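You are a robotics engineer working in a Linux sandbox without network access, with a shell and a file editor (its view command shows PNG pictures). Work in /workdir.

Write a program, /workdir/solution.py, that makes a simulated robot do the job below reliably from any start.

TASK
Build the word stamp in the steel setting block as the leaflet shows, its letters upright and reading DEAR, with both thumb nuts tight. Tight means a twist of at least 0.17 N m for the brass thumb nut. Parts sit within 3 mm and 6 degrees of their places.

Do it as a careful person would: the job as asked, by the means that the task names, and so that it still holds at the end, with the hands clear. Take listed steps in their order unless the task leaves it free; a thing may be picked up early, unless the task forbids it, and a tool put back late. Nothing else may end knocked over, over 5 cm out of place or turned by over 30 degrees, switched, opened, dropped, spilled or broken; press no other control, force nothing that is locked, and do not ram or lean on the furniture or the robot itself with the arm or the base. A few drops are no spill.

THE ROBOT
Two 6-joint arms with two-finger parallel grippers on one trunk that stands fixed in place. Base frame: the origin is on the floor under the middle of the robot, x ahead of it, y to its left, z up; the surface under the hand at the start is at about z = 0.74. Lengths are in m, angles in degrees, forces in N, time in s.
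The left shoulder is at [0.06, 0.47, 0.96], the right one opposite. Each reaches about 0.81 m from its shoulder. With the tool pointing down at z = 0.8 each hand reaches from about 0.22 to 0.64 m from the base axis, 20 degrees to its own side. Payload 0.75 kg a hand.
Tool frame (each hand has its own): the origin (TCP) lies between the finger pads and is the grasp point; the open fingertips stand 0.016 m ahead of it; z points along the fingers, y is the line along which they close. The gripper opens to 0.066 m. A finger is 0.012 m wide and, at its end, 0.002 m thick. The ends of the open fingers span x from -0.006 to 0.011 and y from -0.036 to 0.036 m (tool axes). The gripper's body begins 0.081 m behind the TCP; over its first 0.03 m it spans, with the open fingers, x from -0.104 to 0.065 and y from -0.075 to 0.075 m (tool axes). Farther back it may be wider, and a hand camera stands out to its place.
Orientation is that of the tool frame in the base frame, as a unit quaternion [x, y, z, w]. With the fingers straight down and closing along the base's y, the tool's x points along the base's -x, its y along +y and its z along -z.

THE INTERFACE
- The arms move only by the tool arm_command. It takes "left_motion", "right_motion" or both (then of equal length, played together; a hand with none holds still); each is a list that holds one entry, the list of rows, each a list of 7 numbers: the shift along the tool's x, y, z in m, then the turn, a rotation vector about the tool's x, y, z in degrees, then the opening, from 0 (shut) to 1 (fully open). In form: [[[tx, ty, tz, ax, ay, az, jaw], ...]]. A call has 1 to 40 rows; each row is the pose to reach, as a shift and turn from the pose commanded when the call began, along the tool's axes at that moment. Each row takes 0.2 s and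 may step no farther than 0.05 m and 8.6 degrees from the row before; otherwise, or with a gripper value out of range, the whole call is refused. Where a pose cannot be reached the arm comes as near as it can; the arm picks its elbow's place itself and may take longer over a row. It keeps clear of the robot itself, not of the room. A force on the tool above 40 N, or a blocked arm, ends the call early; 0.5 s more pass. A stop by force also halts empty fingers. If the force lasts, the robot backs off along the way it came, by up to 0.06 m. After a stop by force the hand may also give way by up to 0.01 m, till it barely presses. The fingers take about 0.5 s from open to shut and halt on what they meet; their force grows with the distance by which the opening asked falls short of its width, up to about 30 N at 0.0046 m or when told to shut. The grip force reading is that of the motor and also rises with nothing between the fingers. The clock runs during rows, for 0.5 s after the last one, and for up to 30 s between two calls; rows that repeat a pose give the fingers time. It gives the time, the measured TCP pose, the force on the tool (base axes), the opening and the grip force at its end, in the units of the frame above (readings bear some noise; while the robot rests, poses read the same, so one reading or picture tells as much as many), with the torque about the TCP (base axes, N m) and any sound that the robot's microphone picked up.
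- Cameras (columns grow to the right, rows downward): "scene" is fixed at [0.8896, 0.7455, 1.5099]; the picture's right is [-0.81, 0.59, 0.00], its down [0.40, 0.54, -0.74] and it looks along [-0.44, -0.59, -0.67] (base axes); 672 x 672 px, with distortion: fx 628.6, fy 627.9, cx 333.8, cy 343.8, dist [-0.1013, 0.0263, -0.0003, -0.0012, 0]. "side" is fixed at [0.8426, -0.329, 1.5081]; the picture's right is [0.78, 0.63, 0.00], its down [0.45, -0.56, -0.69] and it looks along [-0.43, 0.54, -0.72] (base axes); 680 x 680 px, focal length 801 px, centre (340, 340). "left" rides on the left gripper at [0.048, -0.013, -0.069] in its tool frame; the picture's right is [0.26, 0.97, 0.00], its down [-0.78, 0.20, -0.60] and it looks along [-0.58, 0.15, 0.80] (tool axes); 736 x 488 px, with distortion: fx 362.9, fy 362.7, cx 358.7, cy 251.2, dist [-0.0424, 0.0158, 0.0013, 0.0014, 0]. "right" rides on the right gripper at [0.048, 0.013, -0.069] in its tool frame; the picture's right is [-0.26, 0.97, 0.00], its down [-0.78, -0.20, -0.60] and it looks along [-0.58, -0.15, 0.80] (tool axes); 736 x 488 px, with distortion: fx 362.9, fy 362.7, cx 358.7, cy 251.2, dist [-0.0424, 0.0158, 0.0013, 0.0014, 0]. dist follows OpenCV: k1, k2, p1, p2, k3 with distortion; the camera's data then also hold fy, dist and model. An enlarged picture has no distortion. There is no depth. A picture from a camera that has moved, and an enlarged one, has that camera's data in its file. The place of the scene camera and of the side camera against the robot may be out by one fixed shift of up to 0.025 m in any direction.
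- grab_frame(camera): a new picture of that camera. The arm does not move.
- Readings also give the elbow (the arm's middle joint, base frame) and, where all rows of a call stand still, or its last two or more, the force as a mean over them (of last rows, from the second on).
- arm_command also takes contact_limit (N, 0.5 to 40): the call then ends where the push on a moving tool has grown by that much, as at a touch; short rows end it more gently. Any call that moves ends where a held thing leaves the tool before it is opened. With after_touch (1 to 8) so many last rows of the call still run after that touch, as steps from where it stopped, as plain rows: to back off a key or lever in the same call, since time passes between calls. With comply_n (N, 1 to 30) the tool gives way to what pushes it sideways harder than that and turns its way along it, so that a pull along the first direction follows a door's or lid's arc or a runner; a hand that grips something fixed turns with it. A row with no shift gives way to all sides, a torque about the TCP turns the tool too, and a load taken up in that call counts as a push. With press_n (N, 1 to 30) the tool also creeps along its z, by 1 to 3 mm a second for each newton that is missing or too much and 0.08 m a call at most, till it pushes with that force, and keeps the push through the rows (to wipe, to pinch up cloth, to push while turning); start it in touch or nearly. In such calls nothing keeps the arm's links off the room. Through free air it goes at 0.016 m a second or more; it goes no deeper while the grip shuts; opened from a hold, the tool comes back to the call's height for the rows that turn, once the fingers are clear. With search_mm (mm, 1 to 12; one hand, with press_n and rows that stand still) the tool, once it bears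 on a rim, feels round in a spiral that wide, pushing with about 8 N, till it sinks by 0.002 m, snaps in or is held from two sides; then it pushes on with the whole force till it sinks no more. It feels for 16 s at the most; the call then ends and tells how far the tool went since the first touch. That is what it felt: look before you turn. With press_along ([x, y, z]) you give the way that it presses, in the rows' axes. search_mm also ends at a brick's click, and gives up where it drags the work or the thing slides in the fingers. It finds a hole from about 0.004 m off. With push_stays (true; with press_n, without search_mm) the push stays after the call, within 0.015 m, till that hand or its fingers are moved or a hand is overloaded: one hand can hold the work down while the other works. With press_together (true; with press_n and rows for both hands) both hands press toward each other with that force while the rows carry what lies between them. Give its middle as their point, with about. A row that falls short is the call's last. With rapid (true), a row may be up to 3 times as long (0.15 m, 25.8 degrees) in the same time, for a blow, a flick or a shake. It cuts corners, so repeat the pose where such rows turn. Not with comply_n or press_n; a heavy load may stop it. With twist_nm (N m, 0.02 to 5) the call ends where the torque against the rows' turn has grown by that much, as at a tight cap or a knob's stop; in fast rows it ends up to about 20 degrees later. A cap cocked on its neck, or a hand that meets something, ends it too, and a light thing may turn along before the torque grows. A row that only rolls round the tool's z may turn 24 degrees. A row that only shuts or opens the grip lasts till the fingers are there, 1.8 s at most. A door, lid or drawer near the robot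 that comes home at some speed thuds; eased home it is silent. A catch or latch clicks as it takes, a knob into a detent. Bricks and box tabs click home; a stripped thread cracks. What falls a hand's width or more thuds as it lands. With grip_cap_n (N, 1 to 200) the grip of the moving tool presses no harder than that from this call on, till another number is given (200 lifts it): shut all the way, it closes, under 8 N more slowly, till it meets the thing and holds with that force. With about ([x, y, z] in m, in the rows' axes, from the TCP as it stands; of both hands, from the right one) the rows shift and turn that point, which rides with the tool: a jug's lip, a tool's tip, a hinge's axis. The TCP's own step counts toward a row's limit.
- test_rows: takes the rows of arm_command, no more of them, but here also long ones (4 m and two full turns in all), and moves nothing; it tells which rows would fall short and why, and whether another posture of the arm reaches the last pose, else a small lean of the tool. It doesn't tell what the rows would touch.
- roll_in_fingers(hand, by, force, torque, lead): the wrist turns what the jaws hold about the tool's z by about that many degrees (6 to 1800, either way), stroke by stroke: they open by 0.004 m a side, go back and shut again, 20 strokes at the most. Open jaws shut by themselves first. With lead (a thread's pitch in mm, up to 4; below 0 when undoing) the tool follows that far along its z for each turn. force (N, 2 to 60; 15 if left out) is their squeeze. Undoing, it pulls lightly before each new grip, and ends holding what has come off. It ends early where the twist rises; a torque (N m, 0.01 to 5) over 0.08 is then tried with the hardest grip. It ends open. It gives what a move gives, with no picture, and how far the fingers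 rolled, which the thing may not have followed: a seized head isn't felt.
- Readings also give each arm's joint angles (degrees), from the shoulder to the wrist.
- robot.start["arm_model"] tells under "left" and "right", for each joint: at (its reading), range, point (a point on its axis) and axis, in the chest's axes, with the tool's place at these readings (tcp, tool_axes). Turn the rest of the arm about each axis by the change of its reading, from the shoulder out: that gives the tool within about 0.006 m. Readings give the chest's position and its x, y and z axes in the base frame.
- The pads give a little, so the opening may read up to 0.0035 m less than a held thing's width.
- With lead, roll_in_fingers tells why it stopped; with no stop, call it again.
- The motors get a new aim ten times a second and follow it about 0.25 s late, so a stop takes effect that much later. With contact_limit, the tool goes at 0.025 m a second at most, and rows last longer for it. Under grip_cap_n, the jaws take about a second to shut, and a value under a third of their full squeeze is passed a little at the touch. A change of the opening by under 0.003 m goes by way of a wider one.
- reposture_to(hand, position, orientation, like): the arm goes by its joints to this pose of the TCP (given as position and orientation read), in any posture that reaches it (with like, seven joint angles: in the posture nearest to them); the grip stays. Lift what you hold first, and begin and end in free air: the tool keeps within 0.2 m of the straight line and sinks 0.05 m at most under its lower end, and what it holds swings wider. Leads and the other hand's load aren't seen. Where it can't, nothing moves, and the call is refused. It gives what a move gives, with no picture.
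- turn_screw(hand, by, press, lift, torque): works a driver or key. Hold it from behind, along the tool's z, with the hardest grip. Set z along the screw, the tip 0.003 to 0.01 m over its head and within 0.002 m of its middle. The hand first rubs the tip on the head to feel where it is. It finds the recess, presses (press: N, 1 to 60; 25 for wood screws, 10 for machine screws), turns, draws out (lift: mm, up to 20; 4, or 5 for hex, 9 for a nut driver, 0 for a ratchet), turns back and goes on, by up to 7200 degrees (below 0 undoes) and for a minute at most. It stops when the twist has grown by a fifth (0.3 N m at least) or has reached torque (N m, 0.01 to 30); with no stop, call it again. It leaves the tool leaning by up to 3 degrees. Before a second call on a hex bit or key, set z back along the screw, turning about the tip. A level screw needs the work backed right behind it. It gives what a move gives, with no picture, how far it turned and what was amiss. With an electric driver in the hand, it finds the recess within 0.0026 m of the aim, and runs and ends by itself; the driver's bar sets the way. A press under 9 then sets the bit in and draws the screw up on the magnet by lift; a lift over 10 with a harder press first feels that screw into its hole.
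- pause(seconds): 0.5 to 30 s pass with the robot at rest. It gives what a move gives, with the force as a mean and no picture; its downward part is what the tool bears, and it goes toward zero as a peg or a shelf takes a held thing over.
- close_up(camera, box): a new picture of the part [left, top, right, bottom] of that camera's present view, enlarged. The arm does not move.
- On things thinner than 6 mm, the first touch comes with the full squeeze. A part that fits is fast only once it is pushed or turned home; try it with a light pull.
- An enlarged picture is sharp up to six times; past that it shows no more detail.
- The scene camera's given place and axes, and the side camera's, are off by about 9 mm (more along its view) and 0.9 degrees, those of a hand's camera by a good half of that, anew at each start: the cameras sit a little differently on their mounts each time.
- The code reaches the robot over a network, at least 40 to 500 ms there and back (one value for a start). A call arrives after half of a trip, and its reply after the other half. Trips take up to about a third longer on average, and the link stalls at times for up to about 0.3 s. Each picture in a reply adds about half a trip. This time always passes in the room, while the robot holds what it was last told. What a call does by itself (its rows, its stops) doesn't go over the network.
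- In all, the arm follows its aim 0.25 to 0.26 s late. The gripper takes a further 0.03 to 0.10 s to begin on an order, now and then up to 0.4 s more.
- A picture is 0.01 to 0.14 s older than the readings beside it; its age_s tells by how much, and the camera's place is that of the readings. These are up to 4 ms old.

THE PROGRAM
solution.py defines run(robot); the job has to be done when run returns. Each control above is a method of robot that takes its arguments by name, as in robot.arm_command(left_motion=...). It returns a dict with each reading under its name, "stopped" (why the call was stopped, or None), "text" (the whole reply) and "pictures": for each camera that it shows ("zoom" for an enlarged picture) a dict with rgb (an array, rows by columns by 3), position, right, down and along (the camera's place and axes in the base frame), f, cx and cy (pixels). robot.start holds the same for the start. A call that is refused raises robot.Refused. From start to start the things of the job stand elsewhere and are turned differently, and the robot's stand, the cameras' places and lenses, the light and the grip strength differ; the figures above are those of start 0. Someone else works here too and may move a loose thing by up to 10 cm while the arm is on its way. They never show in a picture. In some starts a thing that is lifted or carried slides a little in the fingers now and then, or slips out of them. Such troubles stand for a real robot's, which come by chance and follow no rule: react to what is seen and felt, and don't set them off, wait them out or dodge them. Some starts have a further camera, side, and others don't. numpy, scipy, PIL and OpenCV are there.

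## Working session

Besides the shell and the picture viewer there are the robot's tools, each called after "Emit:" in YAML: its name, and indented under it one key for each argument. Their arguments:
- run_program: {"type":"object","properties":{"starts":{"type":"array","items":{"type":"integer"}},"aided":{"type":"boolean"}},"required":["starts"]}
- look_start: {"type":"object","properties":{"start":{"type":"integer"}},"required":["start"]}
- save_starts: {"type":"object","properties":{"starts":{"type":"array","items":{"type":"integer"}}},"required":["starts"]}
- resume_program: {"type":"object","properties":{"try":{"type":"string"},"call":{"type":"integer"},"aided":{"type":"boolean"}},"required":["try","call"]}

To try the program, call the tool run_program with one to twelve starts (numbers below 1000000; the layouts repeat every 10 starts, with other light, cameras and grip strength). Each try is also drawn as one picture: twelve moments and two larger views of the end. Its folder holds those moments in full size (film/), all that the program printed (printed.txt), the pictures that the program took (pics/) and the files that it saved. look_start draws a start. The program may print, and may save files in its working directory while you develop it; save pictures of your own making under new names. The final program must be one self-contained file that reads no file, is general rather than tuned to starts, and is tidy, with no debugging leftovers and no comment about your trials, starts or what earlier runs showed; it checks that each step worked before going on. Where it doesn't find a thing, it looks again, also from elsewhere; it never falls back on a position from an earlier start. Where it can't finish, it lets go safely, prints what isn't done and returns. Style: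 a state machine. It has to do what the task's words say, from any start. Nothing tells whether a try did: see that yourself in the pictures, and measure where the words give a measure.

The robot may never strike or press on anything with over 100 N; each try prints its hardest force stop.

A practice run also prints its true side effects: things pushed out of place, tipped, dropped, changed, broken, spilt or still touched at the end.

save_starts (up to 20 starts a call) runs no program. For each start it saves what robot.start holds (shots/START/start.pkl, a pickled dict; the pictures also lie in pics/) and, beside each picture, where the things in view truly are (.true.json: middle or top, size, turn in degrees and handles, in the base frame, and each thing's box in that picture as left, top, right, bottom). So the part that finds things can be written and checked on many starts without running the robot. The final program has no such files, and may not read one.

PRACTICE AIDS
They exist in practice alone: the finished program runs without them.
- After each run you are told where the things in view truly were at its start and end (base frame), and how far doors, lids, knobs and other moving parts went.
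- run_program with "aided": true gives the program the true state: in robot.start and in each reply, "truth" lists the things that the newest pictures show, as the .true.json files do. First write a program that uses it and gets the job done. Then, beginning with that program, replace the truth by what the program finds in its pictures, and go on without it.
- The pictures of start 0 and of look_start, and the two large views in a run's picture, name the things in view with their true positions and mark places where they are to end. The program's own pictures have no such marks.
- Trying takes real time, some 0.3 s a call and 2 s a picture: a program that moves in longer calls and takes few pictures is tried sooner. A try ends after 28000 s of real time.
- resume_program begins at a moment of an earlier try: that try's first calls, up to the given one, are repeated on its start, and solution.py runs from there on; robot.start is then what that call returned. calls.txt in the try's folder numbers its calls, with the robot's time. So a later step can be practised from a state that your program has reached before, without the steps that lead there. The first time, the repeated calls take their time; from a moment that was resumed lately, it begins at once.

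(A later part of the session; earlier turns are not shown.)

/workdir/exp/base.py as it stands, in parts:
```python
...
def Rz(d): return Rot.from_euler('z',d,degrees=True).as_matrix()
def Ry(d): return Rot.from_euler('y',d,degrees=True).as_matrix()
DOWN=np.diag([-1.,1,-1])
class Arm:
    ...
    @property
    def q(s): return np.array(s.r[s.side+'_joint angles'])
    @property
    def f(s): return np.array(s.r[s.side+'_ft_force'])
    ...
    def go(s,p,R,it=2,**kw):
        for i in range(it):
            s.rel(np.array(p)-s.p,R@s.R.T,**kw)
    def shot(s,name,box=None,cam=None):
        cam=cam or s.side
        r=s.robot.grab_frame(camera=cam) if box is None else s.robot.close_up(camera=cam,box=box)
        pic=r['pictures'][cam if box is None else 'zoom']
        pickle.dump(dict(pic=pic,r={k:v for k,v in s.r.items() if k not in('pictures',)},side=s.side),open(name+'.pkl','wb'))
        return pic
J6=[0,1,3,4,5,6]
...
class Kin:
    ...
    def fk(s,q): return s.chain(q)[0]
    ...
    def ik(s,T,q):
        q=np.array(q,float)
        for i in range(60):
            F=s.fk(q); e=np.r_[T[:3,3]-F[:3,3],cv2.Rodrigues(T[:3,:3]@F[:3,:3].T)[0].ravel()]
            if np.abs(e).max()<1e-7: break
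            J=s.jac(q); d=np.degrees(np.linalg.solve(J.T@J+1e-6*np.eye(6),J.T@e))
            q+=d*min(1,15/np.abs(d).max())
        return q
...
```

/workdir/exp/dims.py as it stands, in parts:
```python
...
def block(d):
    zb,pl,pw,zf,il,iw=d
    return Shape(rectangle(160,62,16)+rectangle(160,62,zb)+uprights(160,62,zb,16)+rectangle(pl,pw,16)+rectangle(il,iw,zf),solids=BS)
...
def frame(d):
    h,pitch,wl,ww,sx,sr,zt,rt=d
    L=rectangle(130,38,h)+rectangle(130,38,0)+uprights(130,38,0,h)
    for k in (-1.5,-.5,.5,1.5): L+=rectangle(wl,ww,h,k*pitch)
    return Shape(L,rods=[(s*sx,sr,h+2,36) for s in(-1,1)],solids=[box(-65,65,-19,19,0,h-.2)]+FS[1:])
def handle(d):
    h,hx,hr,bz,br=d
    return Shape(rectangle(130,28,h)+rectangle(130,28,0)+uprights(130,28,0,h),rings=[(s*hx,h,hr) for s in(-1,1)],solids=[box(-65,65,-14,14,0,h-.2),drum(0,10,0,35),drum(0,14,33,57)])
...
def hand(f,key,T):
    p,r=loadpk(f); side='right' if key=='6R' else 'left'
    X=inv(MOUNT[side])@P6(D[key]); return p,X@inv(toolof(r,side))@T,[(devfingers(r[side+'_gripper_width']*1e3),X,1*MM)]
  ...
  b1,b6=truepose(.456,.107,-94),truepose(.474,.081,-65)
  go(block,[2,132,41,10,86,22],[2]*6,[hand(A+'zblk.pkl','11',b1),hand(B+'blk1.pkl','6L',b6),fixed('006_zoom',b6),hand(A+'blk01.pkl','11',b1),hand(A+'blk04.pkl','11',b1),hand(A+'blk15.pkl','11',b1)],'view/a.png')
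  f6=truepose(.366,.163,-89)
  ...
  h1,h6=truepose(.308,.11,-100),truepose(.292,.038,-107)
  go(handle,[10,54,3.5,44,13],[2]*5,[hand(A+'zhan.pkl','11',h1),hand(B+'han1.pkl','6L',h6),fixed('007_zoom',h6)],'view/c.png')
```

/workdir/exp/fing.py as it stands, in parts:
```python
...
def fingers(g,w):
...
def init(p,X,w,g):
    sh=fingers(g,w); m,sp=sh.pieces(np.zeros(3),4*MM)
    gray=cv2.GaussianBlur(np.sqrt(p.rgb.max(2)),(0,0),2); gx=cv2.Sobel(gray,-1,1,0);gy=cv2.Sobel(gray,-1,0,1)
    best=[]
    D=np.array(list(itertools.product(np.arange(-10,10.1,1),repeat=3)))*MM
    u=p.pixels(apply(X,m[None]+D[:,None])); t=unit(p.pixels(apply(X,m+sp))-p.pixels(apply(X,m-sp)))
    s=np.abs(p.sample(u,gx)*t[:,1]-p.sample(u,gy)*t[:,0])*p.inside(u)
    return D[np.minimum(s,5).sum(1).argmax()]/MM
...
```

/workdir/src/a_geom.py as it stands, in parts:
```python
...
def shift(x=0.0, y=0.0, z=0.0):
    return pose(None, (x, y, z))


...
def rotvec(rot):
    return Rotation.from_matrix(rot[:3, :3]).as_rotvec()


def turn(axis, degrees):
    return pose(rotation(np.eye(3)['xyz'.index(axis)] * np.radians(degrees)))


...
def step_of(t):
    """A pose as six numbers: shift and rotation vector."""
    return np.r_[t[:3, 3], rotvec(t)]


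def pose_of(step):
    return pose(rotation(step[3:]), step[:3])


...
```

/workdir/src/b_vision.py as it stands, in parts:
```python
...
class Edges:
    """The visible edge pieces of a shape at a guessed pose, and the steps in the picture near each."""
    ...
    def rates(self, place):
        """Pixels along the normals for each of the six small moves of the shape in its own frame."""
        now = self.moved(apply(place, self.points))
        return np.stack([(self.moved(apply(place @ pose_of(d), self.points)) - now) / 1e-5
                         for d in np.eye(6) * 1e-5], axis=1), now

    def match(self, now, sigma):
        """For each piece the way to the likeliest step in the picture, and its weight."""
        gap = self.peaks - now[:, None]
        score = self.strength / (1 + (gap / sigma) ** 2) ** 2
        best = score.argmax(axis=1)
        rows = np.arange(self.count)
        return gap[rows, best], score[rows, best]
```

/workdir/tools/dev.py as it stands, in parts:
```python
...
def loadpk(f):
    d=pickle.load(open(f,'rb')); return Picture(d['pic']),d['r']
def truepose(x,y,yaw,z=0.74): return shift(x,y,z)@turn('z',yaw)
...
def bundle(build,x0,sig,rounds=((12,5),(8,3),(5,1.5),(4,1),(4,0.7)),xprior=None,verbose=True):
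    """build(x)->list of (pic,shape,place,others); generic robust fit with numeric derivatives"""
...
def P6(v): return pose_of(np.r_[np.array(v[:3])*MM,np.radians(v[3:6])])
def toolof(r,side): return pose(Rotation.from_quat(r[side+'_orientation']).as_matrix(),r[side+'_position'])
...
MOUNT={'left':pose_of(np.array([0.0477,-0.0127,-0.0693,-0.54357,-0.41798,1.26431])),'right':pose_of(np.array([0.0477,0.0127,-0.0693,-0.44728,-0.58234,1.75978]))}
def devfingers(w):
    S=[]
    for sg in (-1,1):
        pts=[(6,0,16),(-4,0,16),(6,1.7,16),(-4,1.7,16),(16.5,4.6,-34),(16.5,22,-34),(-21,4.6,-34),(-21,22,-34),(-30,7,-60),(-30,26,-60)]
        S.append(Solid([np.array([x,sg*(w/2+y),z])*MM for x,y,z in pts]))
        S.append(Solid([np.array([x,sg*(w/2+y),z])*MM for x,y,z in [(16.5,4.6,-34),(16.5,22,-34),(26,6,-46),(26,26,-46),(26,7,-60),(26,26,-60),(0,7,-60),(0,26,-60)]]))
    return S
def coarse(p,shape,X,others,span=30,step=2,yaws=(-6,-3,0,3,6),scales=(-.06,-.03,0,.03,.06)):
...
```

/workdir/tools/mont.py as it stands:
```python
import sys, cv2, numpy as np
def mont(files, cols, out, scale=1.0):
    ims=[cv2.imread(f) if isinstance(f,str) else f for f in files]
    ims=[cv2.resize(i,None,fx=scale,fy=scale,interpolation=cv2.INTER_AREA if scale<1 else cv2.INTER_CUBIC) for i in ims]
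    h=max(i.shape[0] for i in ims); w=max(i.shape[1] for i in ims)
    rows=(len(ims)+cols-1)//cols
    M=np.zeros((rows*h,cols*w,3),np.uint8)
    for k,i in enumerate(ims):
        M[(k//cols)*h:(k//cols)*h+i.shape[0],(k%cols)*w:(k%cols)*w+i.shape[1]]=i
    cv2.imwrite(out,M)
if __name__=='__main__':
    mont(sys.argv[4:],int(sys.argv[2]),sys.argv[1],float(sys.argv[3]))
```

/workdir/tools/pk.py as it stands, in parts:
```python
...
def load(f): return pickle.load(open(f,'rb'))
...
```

View /workdir/view/d.png

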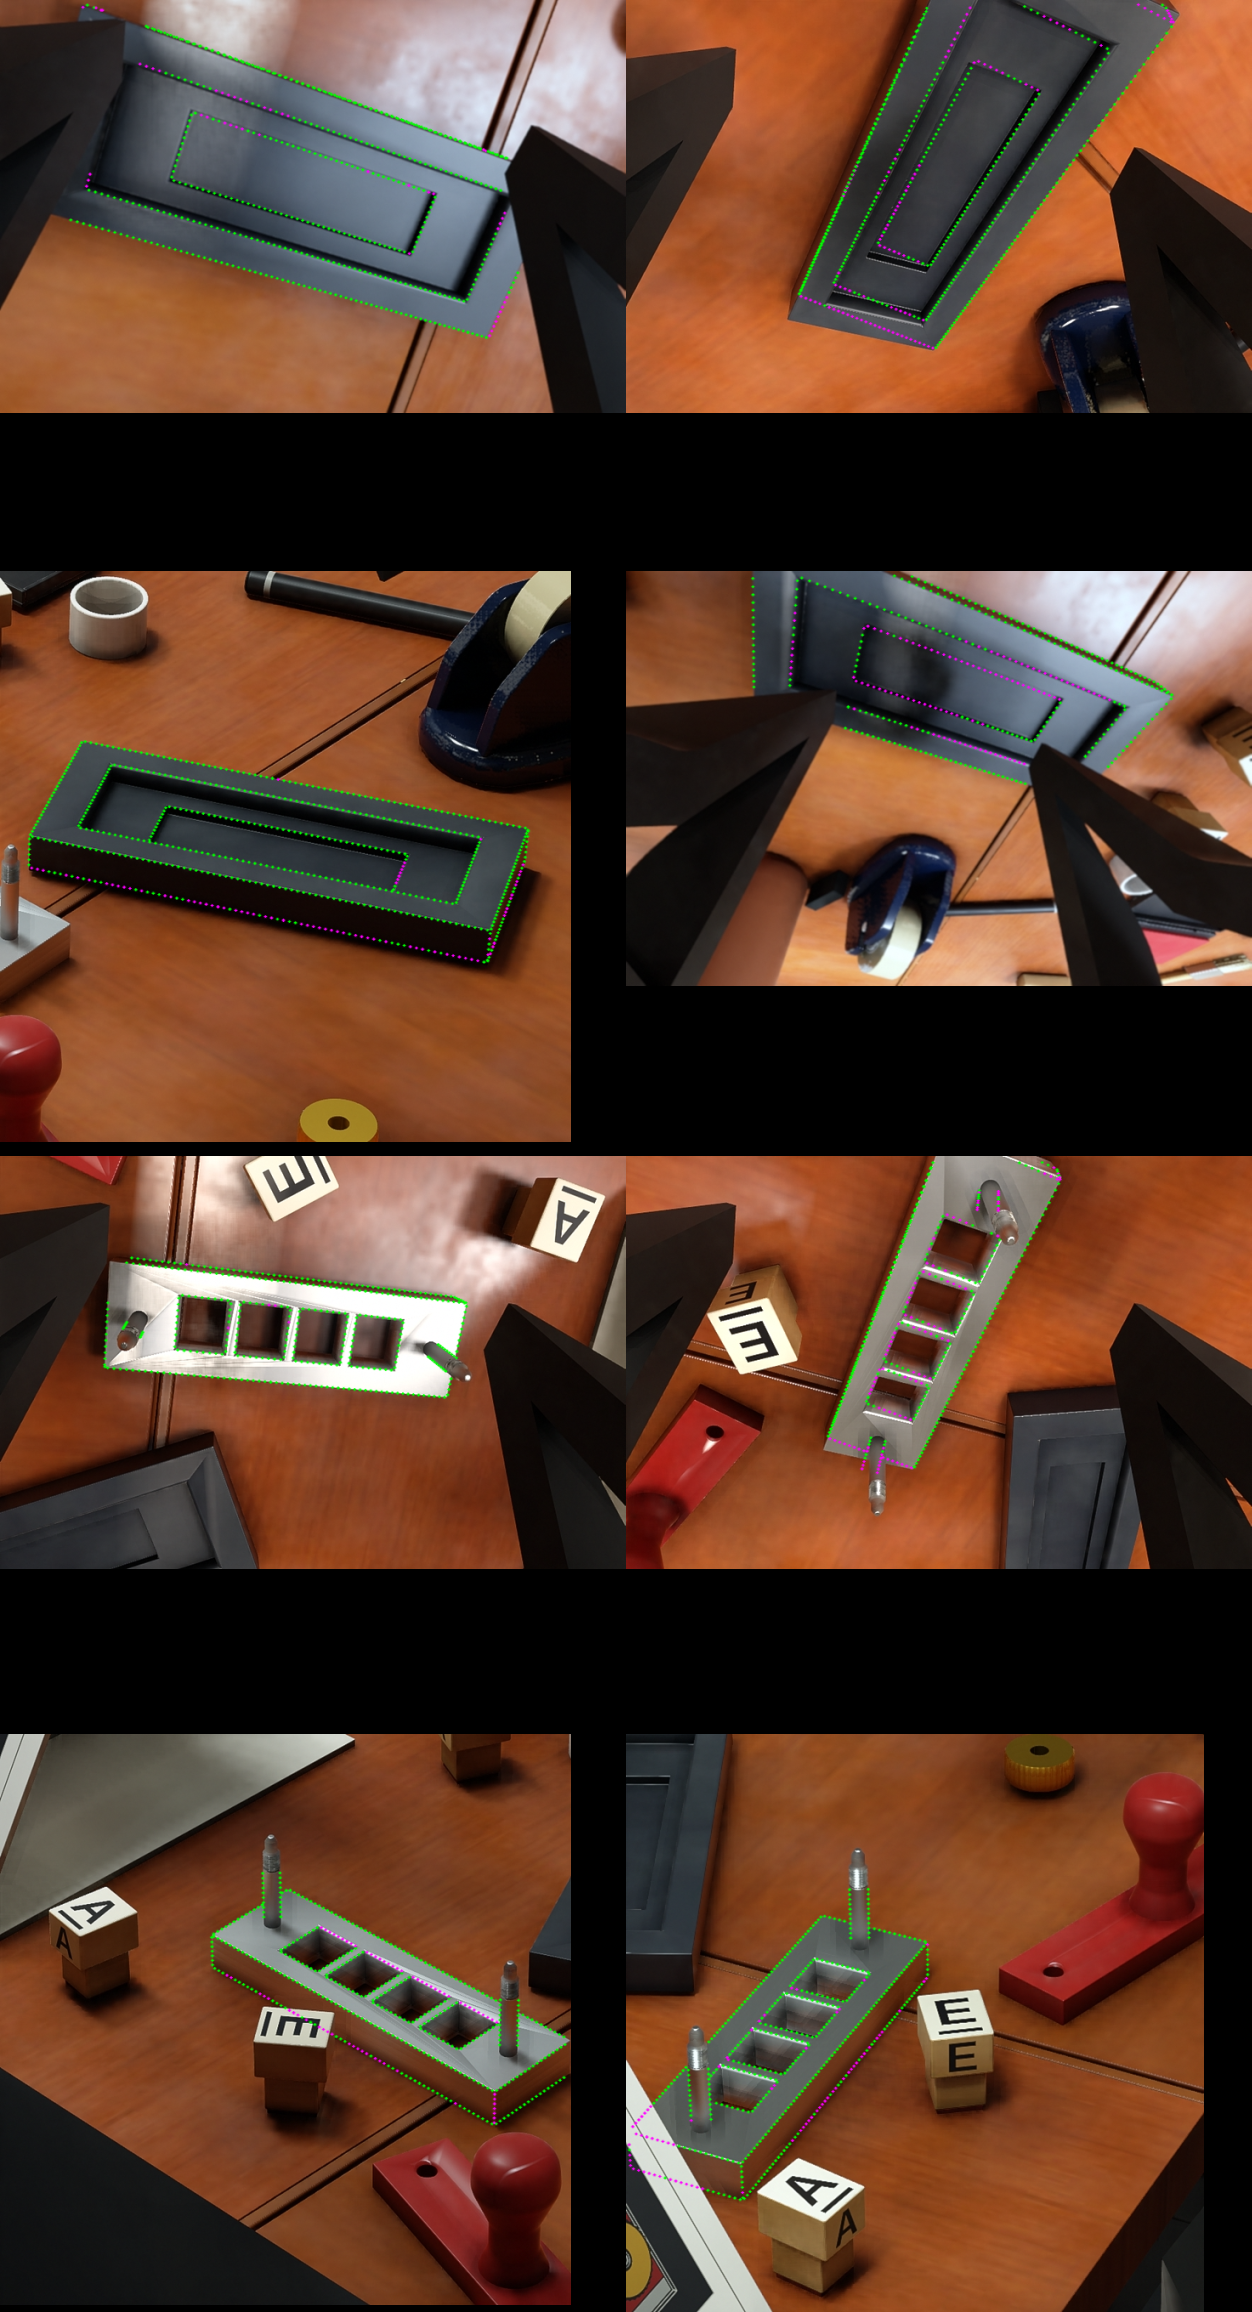

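```bash
cd /workdir; cat > exp/err.py <<'E'
__name__='x'
exec(open('/workdir/exp/dims.py').read())
def quick(p,sh,X,o,rounds=((14,6),(8,3),(5,1.5),(4,1))):
    for reach,sigma in rounds:
        e=Edges(p,sh,X,o,reach)
        if e.count<10: return X,0
        for it in range(3):
            J,now=e.rates(X); g,w=e.match(now,sigma)
            H=J.T@(J*w[:,None])+np.diag(1/np.array([.01]*3+[.05]*3)**2)
            X=X@pose_of(np.linalg.solve(H,J.T@(w*g)))
    g,w=e.match(e.rates(X)[1],1); return X,w.mean()
def multi(p,sh,X,o,span=24):
    res=[]
    for a in (-4,0,4):
        for b in (-4,0,4):
            Y=coarse(p,sh,X@turn('x',a)@turn('y',b),o,span=span,step=3,yaws=(-4,0,4),scales=(-.08,-.04,0,.04,.08))
            res.append(quick(p,sh,Y,o))
    return max(res,key=lambda r:r[1])
BL=block([2.7,132,40.8,9.5,86,22.5]); FR=frame([13.8,21.5,18.5,20,54,3,50,1.5]); HA=handle([9.7,54,3.3,44,13])
def report(f,key,T,sh):
    p,X,o=hand(f,key,T); Y,q=multi(p,sh,X,o); r=loadpk(f)[1]; side='right' if key=='6R' else 'left'
    Tr=toolof(r,side); Tt=T@inv(Y)@o[0][1]; E=Tt@inv(Tr)
    a=np.radians(r[side+'_joint angles'][0]); Rr=turn('z',r[side+'_joint angles'][0])[:3,:3]
    print(f[-12:],'q',np.array(r[side+'_joint angles'])[[0,1,3,4,5,6]],'fit %.2f'%q,'dp(rad,tan,z)',(Rr@(Tt-Tr)[:3,3]*1e3).round(1),'rot',np.degrees(Rr@rotvec(E)).round(1),'rot tool',np.degrees(rotvec(inv(Tr)@Tt)).round(1))
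if len(sys.argv)>1:
  b1,b6=truepose(.456,.107,-94),truepose(.474,.081,-65); f6=truepose(.366,.163,-89);h1,h6=truepose(.308,.11,-100),truepose(.292,.038,-107)
  for k in range(16): report(A+'blk%02d.pkl'%k,'11',b1,BL)
  report(A+'zblk.pkl','11',b1,BL); report(A+'zhan.pkl','11',h1,HA); report(A+'zfr_f.pkl','11',truepose(.28,-.066,-71),FR)
  report(B+'blk1.pkl','6L',b6,BL); report(B+'fr1.pkl','6L',f6,FR); report(B+'fr2.pkl','6L',f6,FR); report(B+'han1.pkl','6L',h6,HA)
E
time python3 exp/err.py 1
```

```text
11/blk00.pkl q [42.1 43.1 62.2  0.1 75.2 42.2] fit 0.47 dp(rad,tan,z) [ 2.  -4.9  0.4] rot [ 3.2 -1.3  1.1] rot tool [-1.5 -3.1 -1.1]
11/blk01.pkl q [42.6 47.2 65.3  0.1 66.5 42.5] fit 0.46 dp(rad,tan,z) [ 0.4 -5.4 -0.2] rot [ 3.  -2.   0.5] rot tool [-0.9 -3.5 -0.4]
11/blk02.pkl q [42.6 42.7 62.2 -0.1 74.8 -2.1] fit 0.47 dp(rad,tan,z) [ 0.1 -3.7  1. ] rot [ 3.4 -1.9  0.7] rot tool [-3.5 -1.8 -0.7]
11/blk03.pkl q [42.6 46.2 64.7 -0.1 67.5 -2.6] fit 0.49 dp(rad,tan,z) [ 6.   1.2 -0.3] rot [-0.7  2.4  0.5] rot tool [ 0.8  2.3 -0.5]
11/blk04.pkl q [ 42.5  42.4  63.1   0.   74.4 -46.9] fit 0.50 dp(rad,tan,z) [ 4.3 -2.2  2. ] rot [ 3.3 -0.4  1. ] rot tool [-2.6  2.2 -1. ]
11/blk05.pkl q [ 42.5  46.5  64.3  -0.1  67.4 -47.7] fit 0.46 dp(rad,tan,z) [ 2.8 -2.   1.2] rot [ 2.8 -0.7  0.6] rot tool [-2.5  1.6 -0.5]
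11/blk06.pkl q [ 42.5  42.3  62.5   0.   74.9 -92.4] fit 0.58 dp(rad,tan,z) [ 6.1 -2.6  2.1] rot [ 3.7 -0.2  0.8] rot tool [-0.   3.8 -0.8]
11/blk07.pkl q [ 42.5  45.7  66.   -0.1  66.5 -92.4] fit 0.54 dp(rad,tan,z) [ 5.3 -1.8  0.7] rot [ 2.7 -0.5  0.6] rot tool [-0.4  2.7 -0.5]
11/blk08.pkl q [ 42.5  43.4  61.4   0.2  75.5 -47.9] fit 0.52 dp(rad,tan,z) [ 4.5 -0.2  2.4] rot [ 3.  -0.2  1. ] rot tool [-2.1  2.1 -1. ]
11/blk09.pkl q [ 42.5  46.4  63.6   0.   68.1 -47.6] fit 0.47 dp(rad,tan,z) [ 2.6 -1.7  0.2] rot [ 3.  -0.8  0.7] rot tool [-2.6  1.7 -0.6]
11/blk10.pkl q [42.5 43.  62.2 -0.3 75.  42.9] fit 0.48 dp(rad,tan,z) [9.3 2.2 6.2] rot [-0.5  3.2  0.9] rot tool [-1.8  2.7 -0.9]
11/blk11.pkl q [42.6 46.  64.9  0.  67.4 42.6] fit 0.47 dp(rad,tan,z) [ 4.6 -0.   4.7] rot [-1.2  3.2  0.3] rot tool [-1.3  3.2 -0.4]
11/blk12.pkl q [42.6 43.1 62.   0.1 75.4 87.5] fit 0.60 dp(rad,tan,z) [ 4.4 -5.8  1.5] rot [ 3.1 -0.8  0.9] rot tool [ 0.6 -3.1 -0.9]
11/blk13.pkl q [42.6 45.9 64.4  0.1 67.6 87.5] fit 0.60 dp(rad,tan,z) [ 2.  -6.2  0.4] rot [ 2.8 -1.5  0.5] rot tool [ 1.3 -2.9 -0.4]
11/blk14.pkl q [ 42.5  42.6  62.9  -0.1  74.8 132.2] fit 0.54 dp(rad,tan,z) [ 5.1 -5.   2. ] rot [ 2.8 -1.1  1.1] rot tool [ 2.7 -1.3 -1.1]
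11/blk15.pkl q [ 42.5  46.2  64.   -0.1  67.8 132.8] fit 0.57 dp(rad,tan,z) [ 4.6 -6.6  0.3] rot [ 3.  -1.   0.8] rot tool [ 2.8 -1.5 -0.7]
t11/zblk.pkl q [ 39.7  63.9  25.   16.8 110.5  42.6] fit 0.53 dp(rad,tan,z) [ 1.7 -3.6 -3.3] rot [3.8 0.7 1.9] rot tool [-2.2 -1.9 -3.2]
t11/zhan.pkl q [51.8 34.5 78.5 16.5 85.9 38.1] fit 0.62 dp(rad,tan,z) [ 2.7 -7.  -0.3] rot [5.6 0.9 1. ] rot tool [-3.9 -3.1 -2.9]
11/zfr_f.pkl q [56.3 41.8 64.5 19.8 89.1 50.9] fit 0.75 dp(rad,tan,z) [  7.1 -17.1  -3.3] rot [10.4  2.5  0.5] rot tool [-7.2 -6.9 -3.9]
rt6/blk1.pkl q [43.9 32.8 85.4  1.  56.6 -6.6] fit 0.42 dp(rad,tan,z) [ 2.5 14.1 13.5] rot [-4.8  3.6 -5.9] rot tool [5.7 3.1 5.4]
art6/fr1.pkl q [41.9 32.  79.6 16.3 87.7 39.1] fit 0.71 dp(rad,tan,z) [-2.8 -0.3 -5.5] rot [ 4.9 -0.3 -5.7] rot tool [-5.5 -3.5  3.7]
art6/fr2.pkl q [ 42.1  12.9 114.    0.   51.8 -33. ] fit 0.57 dp(rad,tan,z) [ 0.7  3.4 -2.5] rot [ 5.  -0.9 -7.4] rot tool [-4.5  1.9  7.5]
rt6/han1.pkl q [ 62.9  21.  100.7  -0.7  56.9  -7.2] fit 0.61 dp(rad,tan,z) [ 3.3  0.2 -0.3] rot [ 5.3  1.5 -5.9] rot tool [-4.9  2.1  6.1]
real	1m55.229s
user	1m51.651s
sys	0m6.986s
```

```bash
cd /workdir
cat exp/base.py > solution.py; cat >> solution.py <<'E'
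def run(robot):
    A=Arm(robot,'left'); B=Arm(robot,'right')
    pickle.dump({k:v for k,v in robot.start.items() if k!='pictures'},open('start.pkl','wb'))
    B.go([0.28,-0.3,1.05],DOWN,it=1)
    A.go([0.33,0.12,1.05],DOWN,it=1)
    rng=np.random.default_rng(1); k=0
    def look(A,P,yaw,pitch,roll,dist):
        R=Rz(yaw)@Ry(pitch)@Rot.from_euler('x',roll,degrees=True).as_matrix()@DOWN; sg=1 if A.side=='left' else -1
        al=R@np.array([-0.5,0.15*sg,0.85]); c=np.array(P)-al*dist
        p=c-R@np.array([0.048,-0.013*sg,-0.069]); p[2]=max(p[2],.84); p[1]=min(p[1],.16)
        A.go(p,R,it=1,hold=1)
    for yaw in (20,0,-20,-40,-60,-80,-100,-120):
        for dist in (0.19,0.3):
            look(A,[0.41,0.09,0.75],yaw,rng.uniform(-5,25),rng.uniform(-12,12),dist); A.shot('v%02d'%k); k+=1
    for P in ([.479,.066,.75],[.315,.123,.75]):
        for yaw in(-70,0):
            look(A,P,yaw,0,0,0.19); A.shot('v%02d'%k); k+=1
    A.go([0.399,0.099,0.835],Rz(20)@DOWN,it=2)
    for i in range(6):
        A.shot('v%02d'%k); k+=1
        A.r=robot.arm_command(left_motion=[[[0,0,0,0,0,20,1],[0,0,0,0,0,40,1],[0,0,0,0,0,40,1]]])
E
```

```text
(no output)
```

Emit:
run_program:
  starts: [2,12,22]

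```text
start 2: the program ran to its end; ended at 60 s after 56 calls; force stops 0; side effects: none; picture: runs/007_start2/film.png
truly, at the start (base frame, m): steel setting block middle [0.479, 0.066, 0.748], turned -94.0 degrees; letter frame middle [0.399, 0.099, 0.765], turned -82.0 degrees; letter block middle [0.457, -0.047, 0.756], turned -80.0 degrees; letter block middle [0.48, 0.241, 0.756], turned 49.0 degrees; letter block middle [0.394, 0.221, 0.756], turned 143.0 degrees; letter block middle [0.457, 0.192, 0.756], turned 176.0 degrees; red stamp handle middle [0.315, 0.123, 0.768], turned -101.0 degrees; brass thumb nut middle [0.394, -0.058, 0.747], turned -11.0 degrees; brass thumb nut middle [0.388, -0.124, 0.747], turned -10.0 degrees; stamp leaflet middle [0.367, 0.493, 0.873], turned -88.0 degrees; used-up tape core middle [0.545, 0.22, 0.749], turned 90.0 degrees; white end cap middle [0.315, -0.215, 0.75], turned 90.0 degrees; teal cipher disc middle [0.39, -0.205, 0.746], turned 12.0 degrees; ink pad lid middle [0.571, 0.31, 0.743], turned to 178.0 degrees (shut 0.0, open 178.0); steel knurled nut middle [0.312, -0.29, 0.747], turned 90.0 degrees; tape spool middle [0.617, 0.061, 0.784], turned 160.0 degrees
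truly, at the end (base frame, m): steel setting block middle [0.509, 0.071, 0.748], turned -92.0 degrees; letter frame middle [0.399, 0.099, 0.765], turned -82.0 degrees; letter block middle [0.457, -0.047, 0.756], turned -80.0 degrees; letter block middle [0.48, 0.241, 0.756], turned 49.0 degrees; letter block middle [0.394, 0.221, 0.756], turned 143.0 degrees; letter block middle [0.457, 0.192, 0.756], turned 176.0 degrees; red stamp handle middle [0.315, 0.123, 0.768], turned -101.0 degrees; brass thumb nut middle [0.394, -0.058, 0.747], turned -11.0 degrees; brass thumb nut middle [0.388, -0.124, 0.747], turned -10.0 degrees; used-up tape core middle [0.545, 0.22, 0.749], turned 90.0 degrees; tape spool middle [0.617, 0.061, 0.784], turned 160.0 degrees; tape roll middle [0.621, 0.06, 0.783], turned 160.0 degrees; tape dispenser middle [0.618, 0.061, 0.768], turned 160.0 degrees; black pen middle [0.632, 0.146, 0.745], turned 22.0 degrees; colored pencil middle [0.621, -0.023, 0.827], turned 89.0 degrees; colored pencil middle [0.621, -0.031, 0.826], turned 90.0 degrees
truly, parts that move: ink pad lid turns from 0 (shut) to 178 (open) degrees: 178 at the start, 178 to 178 on the way, 178 at the end

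start 12: the program ran to its end; ended at 57 s after 56 calls; force stops 0; side effects: none; picture: runs/007_start12/film.png
truly, at the start (base frame, m): steel setting block middle [0.478, 0.066, 0.748], turned -94.0 degrees; letter frame middle [0.398, 0.099, 0.765], turned -82.0 degrees; letter block middle [0.457, -0.046, 0.756], turned -80.0 degrees; letter block middle [0.48, 0.241, 0.756], turned 50.0 degrees; letter block middle [0.394, 0.221, 0.756], turned 143.0 degrees; letter block middle [0.457, 0.192, 0.756], turned 176.0 degrees; red stamp handle middle [0.315, 0.123, 0.768], turned -101.0 degrees; brass thumb nut middle [0.394, -0.058, 0.747], turned -11.0 degrees; brass thumb nut middle [0.388, -0.124, 0.747], turned -10.0 degrees; white end cap middle [0.315, -0.215, 0.75], turned 90.0 degrees; teal cipher disc middle [0.39, -0.205, 0.746], turned 12.0 degrees; yellow cipher disc middle [0.47, -0.205, 0.746], turned 137.0 degrees; steel knurled nut middle [0.312, -0.29, 0.747], turned 90.0 degrees; red cipher disc middle [0.39, -0.285, 0.746], turned -176.0 degrees; pencil middle [0.621, -0.039, 0.827], turned 91.0 degrees; colored pencil middle [0.621, -0.031, 0.826], turned 90.0 degrees
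truly, at the end (base frame, m): steel setting block middle [0.478, 0.066, 0.748], turned -94.0 degrees; letter frame middle [0.398, 0.099, 0.765], turned -82.0 degrees; letter block middle [0.457, -0.046, 0.756], turned -80.0 degrees; letter block middle [0.48, 0.241, 0.756], turned 50.0 degrees; letter block middle [0.394, 0.221, 0.756], turned 143.0 degrees; letter block middle [0.457, 0.192, 0.756], turned 176.0 degrees; red stamp handle middle [0.315, 0.123, 0.768], turned -101.0 degrees; brass thumb nut middle [0.394, -0.058, 0.747], turned -11.0 degrees; brass thumb nut middle [0.388, -0.124, 0.747], turned -10.0 degrees; used-up tape core middle [0.545, 0.22, 0.749], turned 90.0 degrees; tape spool middle [0.617, 0.062, 0.784], turned 160.0 degrees; tape roll middle [0.621, 0.06, 0.783], turned 160.0 degrees; tape dispenser middle [0.618, 0.062, 0.768], turned 160.0 degrees; black pen middle [0.632, 0.146, 0.745], turned 22.0 degrees; colored pencil middle [0.621, -0.023, 0.827], turned 89.0 degrees; colored pencil middle [0.621, -0.031, 0.826], turned 90.0 degrees
truly, parts that move: ink pad lid turns from 0 (shut) to 178 (open) degrees: 178 at the start, 178 to 178 on the way, 178 at the end

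start 22: the program ran to its end; ended at 67 s after 56 calls; force stops 0; side effects: none; picture: runs/007_start22/film.png
truly, at the start (base frame, m): steel setting block middle [0.479, 0.066, 0.748], turned -94.0 degrees; letter frame middle [0.399, 0.099, 0.765], turned -82.0 degrees; letter block middle [0.457, -0.047, 0.756], turned -80.0 degrees; letter block middle [0.48, 0.241, 0.756], turned 49.0 degrees; letter block middle [0.394, 0.221, 0.756], turned 143.0 degrees; letter block middle [0.457, 0.192, 0.756], turned 176.0 degrees; red stamp handle middle [0.315, 0.123, 0.768], turned -101.0 degrees; brass thumb nut middle [0.394, -0.058, 0.747], turned -11.0 degrees; brass thumb nut middle [0.388, -0.124, 0.747], turned -10.0 degrees; white end cap middle [0.315, -0.215, 0.75], turned 90.0 degrees; teal cipher disc middle [0.39, -0.205, 0.746], turned 12.0 degrees; yellow cipher disc middle [0.47, -0.205, 0.746], turned 137.0 degrees; steel knurled nut middle [0.312, -0.29, 0.747], turned 90.0 degrees; red cipher disc middle [0.39, -0.285, 0.746], turned -176.0 degrees; purple cipher disc middle [0.47, -0.285, 0.746], turned -82.0 degrees; pencil middle [0.621, -0.04, 0.827], turned 91.0 degrees
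truly, at the end (base frame, m): steel setting block middle [0.479, 0.066, 0.748], turned -94.0 degrees; letter frame middle [0.399, 0.099, 0.765], turned -82.0 degrees; letter block middle [0.457, -0.047, 0.756], turned -80.0 degrees; letter block middle [0.48, 0.241, 0.756], turned 49.0 degrees; letter block middle [0.394, 0.221, 0.756], turned 143.0 degrees; letter block middle [0.457, 0.192, 0.756], turned 176.0 degrees; red stamp handle middle [0.315, 0.123, 0.768], turned -101.0 degrees; brass thumb nut middle [0.394, -0.058, 0.747], turned -11.0 degrees; brass thumb nut middle [0.388, -0.124, 0.747], turned -10.0 degrees; used-up tape core middle [0.545, 0.22, 0.749], turned 90.0 degrees; tape spool middle [0.617, 0.061, 0.784], turned 160.0 degrees; tape roll middle [0.621, 0.06, 0.783], turned 160.0 degrees; tape dispenser middle [0.618, 0.061, 0.768], turned 160.0 degrees; black pen middle [0.632, 0.146, 0.745], turned 22.0 degrees; colored pencil middle [0.621, -0.023, 0.827], turned 89.0 degrees; colored pencil middle [0.621, -0.031, 0.826], turned 90.0 degrees
truly, parts that move: ink pad lid turns from 0 (shut) to 178 (open) degrees: 178 at the start, 178 to 178 on the way, 178 at the end
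```

```bash
cd /workdir; cat > exp/err2.py <<'E'
exec(open('/workdir/exp/err.py').read().split("if len(sys.argv)")[0])
exec(open('/workdir/exp/fing.py').read().split("def fingers")[1].join(["def fingers",""]).split("R='runs")[0])
exec("def init"+open('/workdir/exp/fing.py').read().split("def init")[1].split("g0=")[0])
exec("J6=[0,1,3,4,5,6]\nclass Kin"+open('/workdir/exp/base.py').read().split("class Kin")[1].split("def rowof")[0])
g=[6,-3.9,16,1.7,2.115,3.4,0.93,4.11,-0.15]
s=sys.argv[1]; Rn=f'runs/007_start{s}/'
P=[loadpk(Rn+'v%02d.pkl'%k) for k in range(26)]
X=inv(MOUNT['left']); 
dm,sd=bundle(lambda x:[(p,fingers(g,66.),X@P6(x),[]) for p,r in P[:8]],np.r_[init(P[0][0],X,66.,g),0,0,0],[4,4,4,.4,.4,.4],xprior=np.zeros(6)); print('mount',dm,sd)
Xt=X@P6(dm); oth=[(devfingers(66),Xt,1*MM)]
K=Kin(pickle.load(open(Rn+'start.pkl','rb')),'left')
Q=[K.ik(toolof(r,'left'),np.array(r['left_joint angles'])[J6]) for p,r in P]
print('fk vs read',np.std([q-np.array(r['left_joint angles'])[J6] for q,(p,r) in zip(Q,P)],0))
OB=[(BL,truepose(.479,.066,-94)),(FR,truepose(.399,.099,-82)),(HA,truepose(.315,.123,-101))]
if s=='2': OB=OB[1:]
def items(p,Tt,ob): return [(p,sh,Xt@inv(Tt)@T,oth+[(s2.solids,Xt@inv(Tt)@T2,0) for s2,T2 in ob if s2 is not sh]) for sh,T in ob]
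# first picture: global start
p,r=P[1]; Y,q=multi(p,FR,Xt@inv(toolof(r,'left'))@OB[-2][1],oth,span=36); Tt=OB[-2][1]@inv(Y)@Xt
off=K.ik(Tt,Q[1])-Q[1]; print('off',off,q)
TT=[]
for (p,r),q in zip(P,Q):
    T0=K.fk(q+off); c=shift(.4,.09,.75)
    x,sd=bundle(lambda x:items(p,c@P6(x)@inv(c)@T0,OB),np.zeros(6),[5,5,5,2,2,2],rounds=((24,10),(14,6),(8,3),(5,1.5),(4,1)),verbose=False)
    TT.append(c@P6(x)@inv(c)@T0)
    if len(TT)<8: off=np.median([K.ik(T,q)-q for T,q in zip(TT,Q)]+[off],axis=0)
    print(q.round(0),(K.ik(TT[-1],q)-q).round(1),'dp',((TT[-1]-K.fk(q))[:3,3]*1e3).round(1),'rot',np.degrees(turn('z',q[0])[:3,:3]@rotvec(TT[-1]@inv(K.fk(q)))).round(1))
pickle.dump((Q,TT,K.__dict__),open(f'exp/tt{s}.pkl','wb'))
E
(python3 exp/err2.py 12 > /tmp/e12 & python3 exp/err2.py 22 > /tmp/e22; wait; python3 exp/err2.py 2 > /tmp/e2); cat /tmp/e12; head -3 /tmp/e22 /tmp/e2
```

```text
n 528 inl 1.0 rms 0.16
mount [ 2.772 -1.902  2.317  0.452  0.133  0.103] [0.014 0.018 0.038 0.051 0.034 0.033]
fk vs read [0.026 0.513 1.04  0.054 0.532 0.059]
off [-1.677 -2.559  4.504  4.099 -1.923 -4.045] 0.5153704631911143
[ 50.  60.  34.   6. 100.  69.] [-0.6 -2.4  4.   2.4 -2.6 -4.1] dp [-3.  -0.6  4.1] rot [-3.3 -1.5 -2.9]
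[ 61.  65.   8.  -3. 118.  80.] [-0.6 -4.7  8.9  2.6 -4.7 -3.3] dp [-0.8 -2.3  2.8] rot [-3.1 -0.4 -3.4]
[50. 39. 75.  5. 68. 49.] [-0.7 -0.7  0.9  2.6 -0.6 -3.8] dp [-2.2 -0.3  2.8] rot [-2.4 -0.7 -2. ]
[ 46.  43.  44.  16. 104.  48.] [-1.1 -0.6  0.4  2.9  0.1 -3.8] dp [-0.2  0.7  6.5] rot [-3.6 -1.3 -2.7]
[43. 39. 74. 15. 75. 19.] [-1.  -1.   1.4  2.7 -0.7 -4.3] dp [-1.1  0.7  4.1] rot [-2.9 -1.4 -1.9]
[ 50.  43.  44.   8. 108.  31.] [-0.8  0.  -0.6  2.5  0.6 -3.3] dp [-1.  -0.7  4. ] rot [-3.3 -0.4 -2.6]
[53. 39. 75. -6. 74. 15.] [-0.9 -0.9  1.2  2.5 -0.6 -4. ] dp [-2.8  1.8  1.6] rot [-2.8 -0.  -2.1]
[52. 19. 86.  2. 78. 11.] [-1.2  0.2 -1.4  2.9  1.9 -4. ] dp [-0.5 -0.9  6.4] rot [-3.1  0.4 -2.2]
[ 46.  29.  90.   3.  60. -15.] [-1.1 -0.9  1.4  2.6 -1.  -4.4] dp [-0.9  3.   1.2] rot [-2.1 -0.8 -1.9]
[ 45.  19.  90.   5.  75. -17.] [-1.  -0.8  0.8  2.4 -0.3 -4.1] dp [-1.8  1.2  2.3] rot [-2.5 -0.7 -2.2]
[ 49.  48.  53.  -4.  95. -30.] [-1.1 -1.   1.5  2.5 -0.8 -4.1] dp [-0.9  2.8  1.5] rot [-3.6 -0.1 -2.3]
[ 56.  19.  91. -15.  76. -21.] [-1.6 -1.   0.7  2.9 -0.2 -5.2] dp [-0.7  5.2  1.8] rot [-3.2  0.7 -2.5]
[ 57.  43.  66. -21.  85. -40.] [-1.  -0.8  1.   2.3 -0.6 -3.9] dp [-1.2  3.6 -0.3] rot [-3.1  0.9 -2. ]
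[ 45.  33.  66.  -6.  94. -54.] [-1.3 -0.2 -0.1  2.3  0.3 -4.5] dp [1.  2.3 1.4] rot [-3.3  0.3 -2.7]
[ 44.  26.  97.  -4.  46. -73.] [-1.1 -0.3  0.3  2.2 -0.2 -4. ] dp [1.9 3.  1.1] rot [-1.1 -0.1 -1.6]
[ 43.  38.  53.  -8. 100. -76.] [-1.3 -0.1 -0.2  2.4  0.1 -4.4] dp [1.9 2.6 1.3] rot [-3.2  0.3 -2.9]
[ 43.  44.  64.  -0.  72. -27.] [-1.2 -1.2  1.9  2.7 -1.2 -4.3] dp [-0.7  3.5  1.8] rot [-2.5 -0.6 -2.3]
[48. 50. 54.  0. 77. 48.] [-0.8 -0.5  0.6  2.7 -0.1 -3.8] dp [-1.9 -0.1  2.4] rot [-2.7 -0.2 -2.3]
[ 54.  19. 110.   0.  52. -15.] [-0.4 -0.8  0.6  1.6  0.1 -3.1] dp [-2.7  1.3  2.8] rot [-1.3 -0.1 -1.6]
[ 60.  21. 103.  -0.  54.  59.] [-0.5 -0.8  0.6  2.6 -0.  -3.7] dp [-4.   0.1  3.2] rot [-2.  -0.3 -1.7]
[48. 38. 77.  0. 66. 68.] [-0.5 -0.3  0.3  2.2 -0.1 -3.3] dp [-2.2 -1.4  1.7] rot [-2.  -0.2 -1.9]
[48. 38. 76.  0. 66. 28.] [-0.7 -0.7  1.   2.2 -0.6 -3.6] dp [-2.2  0.9  1.5] rot [-2.  -0.4 -2. ]
[ 48.  38.  76.  -0.  66. -12.] [-1.1 -1.   1.4  2.7 -0.7 -4.4] dp [-1.   3.1  2.2] rot [-2.5 -0.5 -2.1]
[ 48.  38.  76.  -0.  65. -52.] [-1.2 -0.7  1.   2.5 -0.6 -4.4] dp [0.7 3.5 1.6] rot [-2.2 -0.4 -2.2]
[ 48.  38.  76.  -0.  66. -92.] [-1.2 -0.5  0.6  2.4 -0.6 -4.2] dp [2.  2.2 1.5] rot [-2.1 -0.6 -2. ]
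[  48.   38.   76.   -0.   66. -132.] [-1.5  3.4 -6.6  3.4  6.5 -7. ] dp [ 6.1 -3.5  2.2] rot [-3.5  3.  -4.4]
==> /tmp/e22 <==
n 576 inl 1.0 rms 0.17
mount [ 3.778 -1.987 -8.337  0.245  0.392  0.266] [0.012 0.018 0.03  0.046 0.032 0.032]
fk vs read [0.033 0.073 0.148 0.049 0.101 0.064]

==> /tmp/e2 <==
n 560 inl 1.0 rms 0.17
mount [ 2.783 -3.496 -5.879 -0.147 -0.169 -0.272] [0.013 0.019 0.031 0.047 0.034 0.033]
fk vs read [0.04  0.217 0.427 0.044 0.24  0.058]
```

```bash
cd /workdir; cat > exp/err3.py <<'E'
exec(open('/workdir/tools/dev.py').read())
from scipy.optimize import least_squares
J6=[0,1,3,4,5,6]
def fk(q,c=(0.06,0.3,0.3,0.2),sg=1):
    return (shift(.06,.47*sg,.96)@turn('z',-sg*q[0])@turn('y',q[1])@shift(c[0],0,c[1])@turn('y',q[2]-90)@shift(c[2])@turn('x',-sg*q[3])
            @turn('y',q[4])@shift(c[3])@turn('x',-sg*q[5])@turn('y',90)@turn('z',180))
for side,sg in (('left',1),('right',-1)):
    R=[loadpk(f)[1] for f in glob.glob('runs/00[467]*/*.pkl') if 'start.pkl' not in f]
    qs=np.array([r[side+'_joint angles'] for r in R])[:,J6]; Ts=[toolof(r,side) for r in R]
    f=lambda c:np.concatenate([step_of(inv(fk(q,c,sg))@T)*[1e3,1e3,1e3,57,57,57] for q,T in zip(qs,Ts)])
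    s=least_squares(f,[.06,.3,.3,.2]); print(side,s.x*1e3,s.fun.reshape(-1,6).mean(0),s.fun.reshape(-1,6).std(0)); 
C=s.x
for st in ('12','22','2'):
    _,TT,_=pickle.load(open(f'exp/tt{st}.pkl','rb'))
    R=[loadpk(f'runs/007_start{st}/v%02d.pkl'%k)[1] for k in range(26)]
    qs=np.array([r['left_joint angles'] for r in R])[:,J6]; Tr=[toolof(r,'left') for r in R]
    c=shift(.4,.09,.75)
    def res(x,ext):
        out=[]
        for q,T,T0 in zip(qs,TT,Tr):
            dq=x[:6].copy()
            if ext:
                dq[1]+=x[12]*np.sin(np.radians(q[1]+11)); dq[3]+=x[13]*np.sin(np.radians(q[3])); dq[4]+=x[14]*np.radians(q[1]+q[2]+q[4]-180)
            M=P6([x[9],x[10],0,0,0,x[11]])
            Tm=c@M@inv(c)@fk(q+dq)@inv(fk(q))@T0@shift(*x[6:9]*MM)
            e=step_of(inv(c)@T@inv(Tm)@c); out.append(np.r_[e[:3]*1e3,np.degrees(e[3:])*3])
        return np.r_[np.concatenate(out),x[9:12]/[.5,.5,.4]*.5,x[12:]*.01]
    for ext in (0,1):
        s=least_squares(res,np.zeros(15),args=(ext,),loss='soft_l1'); E=s.fun[:156].reshape(-1,6)/[1,1,1,3,3,3]
        print(st,s.x.round(2),'\n    mad',(1.48*np.median(np.abs(E),0)).round(2),'max',np.sort(np.abs(E),0)[-3].round(1))
E
python3 exp/err3.py
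```

```text
left [ 59.672 299.982 299.965 199.672] [ 0.031  0.015 -0.     0.031  0.    96.951] [  0.214   0.215   0.282   0.1     0.084 150.477]
right [ 59.674 300.048 299.969 199.793] [  -0.003    0.009   -0.      -0.01    -0.014 -134.228] [  0.221   0.229   0.275   0.112   0.083 118.408]
12 [-0.87 -0.18  0.2   2.4  -0.27 -3.97  3.09  0.   -1.3  -0.11  0.11  0.04  0.    0.    0.  ] 
    mad [0.43 0.39 0.67 0.29 0.19 0.13] max [0.7 0.8 1.1 0.6 0.5 0.3]
12 [-0.87 -0.17  0.28  2.4  -0.4  -3.97  3.04  0.01 -2.04 -0.09  0.08  0.05  0.04  0.24  0.27] 
    mad [0.35 0.36 0.64 0.27 0.18 0.15] max [0.6 0.8 1.  0.6 0.5 0.2]
22 [-0.87 -0.12  0.17  2.35 -0.26 -3.91  3.   -0.14 -1.17 -0.1   0.1   0.06  0.    0.    0.  ] 
    mad [0.35 0.33 0.34 0.15 0.11 0.12] max [0.5 0.6 1.2 0.4 0.4 0.2]
22 [-0.86 -0.28  0.31  2.35 -0.36 -3.91  2.95 -0.13 -1.46  0.07 -0.09  0.06  0.16  0.17  0.19] 
    mad [0.35 0.28 0.46 0.21 0.12 0.13] max [0.6 0.5 1.  0.4 0.4 0.2]
2 [-1.11  0.   -0.07  2.84 -0.15 -4.13  3.3  -0.19 -1.89 -0.45  0.61 -0.25  0.    0.    0.  ] 
    mad [0.64 0.68 1.51 0.74 0.77 0.24] max [1.9 1.4 2.7 1.5 5.1 0.5]
2 [-1.1   0.04  0.03  2.86 -0.35 -4.17  3.07 -0.13 -3.35 -0.56  0.76 -0.21  0.1   0.86  0.16] 
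    mad [0.59 0.87 1.35 0.62 0.76 0.25] max [2.  1.5 3.  1.5 5.1 0.4]
```

```bash
cd /workdir
cat exp/base.py > solution.py; cat >> solution.py <<'E'
def run(robot):
    A=Arm(robot,'left'); B=Arm(robot,'right')
    B.go([0.28,-0.3,1.05],DOWN,it=1)
    A.go([0.33,0.12,1.05],DOWN,it=1)
    def look(A,name,P,yaw,pitch,dist,zoom,full=True):
        R=Rz(yaw)@Ry(pitch)@DOWN; sg=1 if A.side=='left' else -1
        al=R@np.array([-0.5,0.15*sg,0.85]); c=np.array(P)-al*dist
        p=c-R@np.array([0.048,-0.013*sg,-0.069]); p[2]=max(p[2],.83)
        A.go(p,R,it=1,hold=1)
        if full: pic=A.shot(name+'_f')
        return pic
    def zoomat(A,name,pic,P,zoom):
        v=np.array(P)-pic['position']; u=pic['cx']+pic['f']*(v@pic['right'])/(v@pic['along']);w=pic['cy']+pic['f']*(v@pic['down'])/(v@pic['along'])
        a=736/zoom/2;b=488/zoom/2; u=np.clip(u,a,736-a); w=np.clip(w,b,488-b)
        A.shot(name,[int(u-a),int(w-b),int(u+a),int(w+b)])
    O=dict(D=[0.457,-0.047,.76],E=[0.48,0.241,.76],A=[0.394,0.221,.76],R=[0.457,0.192,.76],n=[0.394,-0.058,.75],h=[.315,.123,.77])
    k=0
    for P,yaw,pitch,dist,what in (([.44,.21,.76],30,0,.22,'EAR'),([.44,.21,.76],80,-5,.22,'EAR'),([.44,.2,.76],20,25,.22,'EAR'),([.42,-.03,.76],-60,0,.2,'Dn'),([.42,-.03,.76],-30,22,.2,'Dn'),([.42,-.02,.76],-100,-20,.2,'Dn'),([.315,.123,.77],-20,-15,.2,'h'),([.315,.123,.77],-70,0,.18,'h')):
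        pic=look(A,'w%d'%k,P,yaw,pitch,dist,1)
        for c in what: zoomat(A,'w%d%s'%(k,c),pic,O[c],2 if c=='h' else 4)
        k+=1
    A.go([0.30,0.15,1.0],Rz(40)@DOWN,it=1); A.shot('leaf0')
    A.go([0.27,0.2,1.03],Rz(20)@Ry(15)@DOWN,it=1); A.shot('leaf1')
    A.go([0.40,0.12,1.0],Rz(90)@DOWN,it=1); A.shot('leaf2')
E
```

```text
(no output)
```

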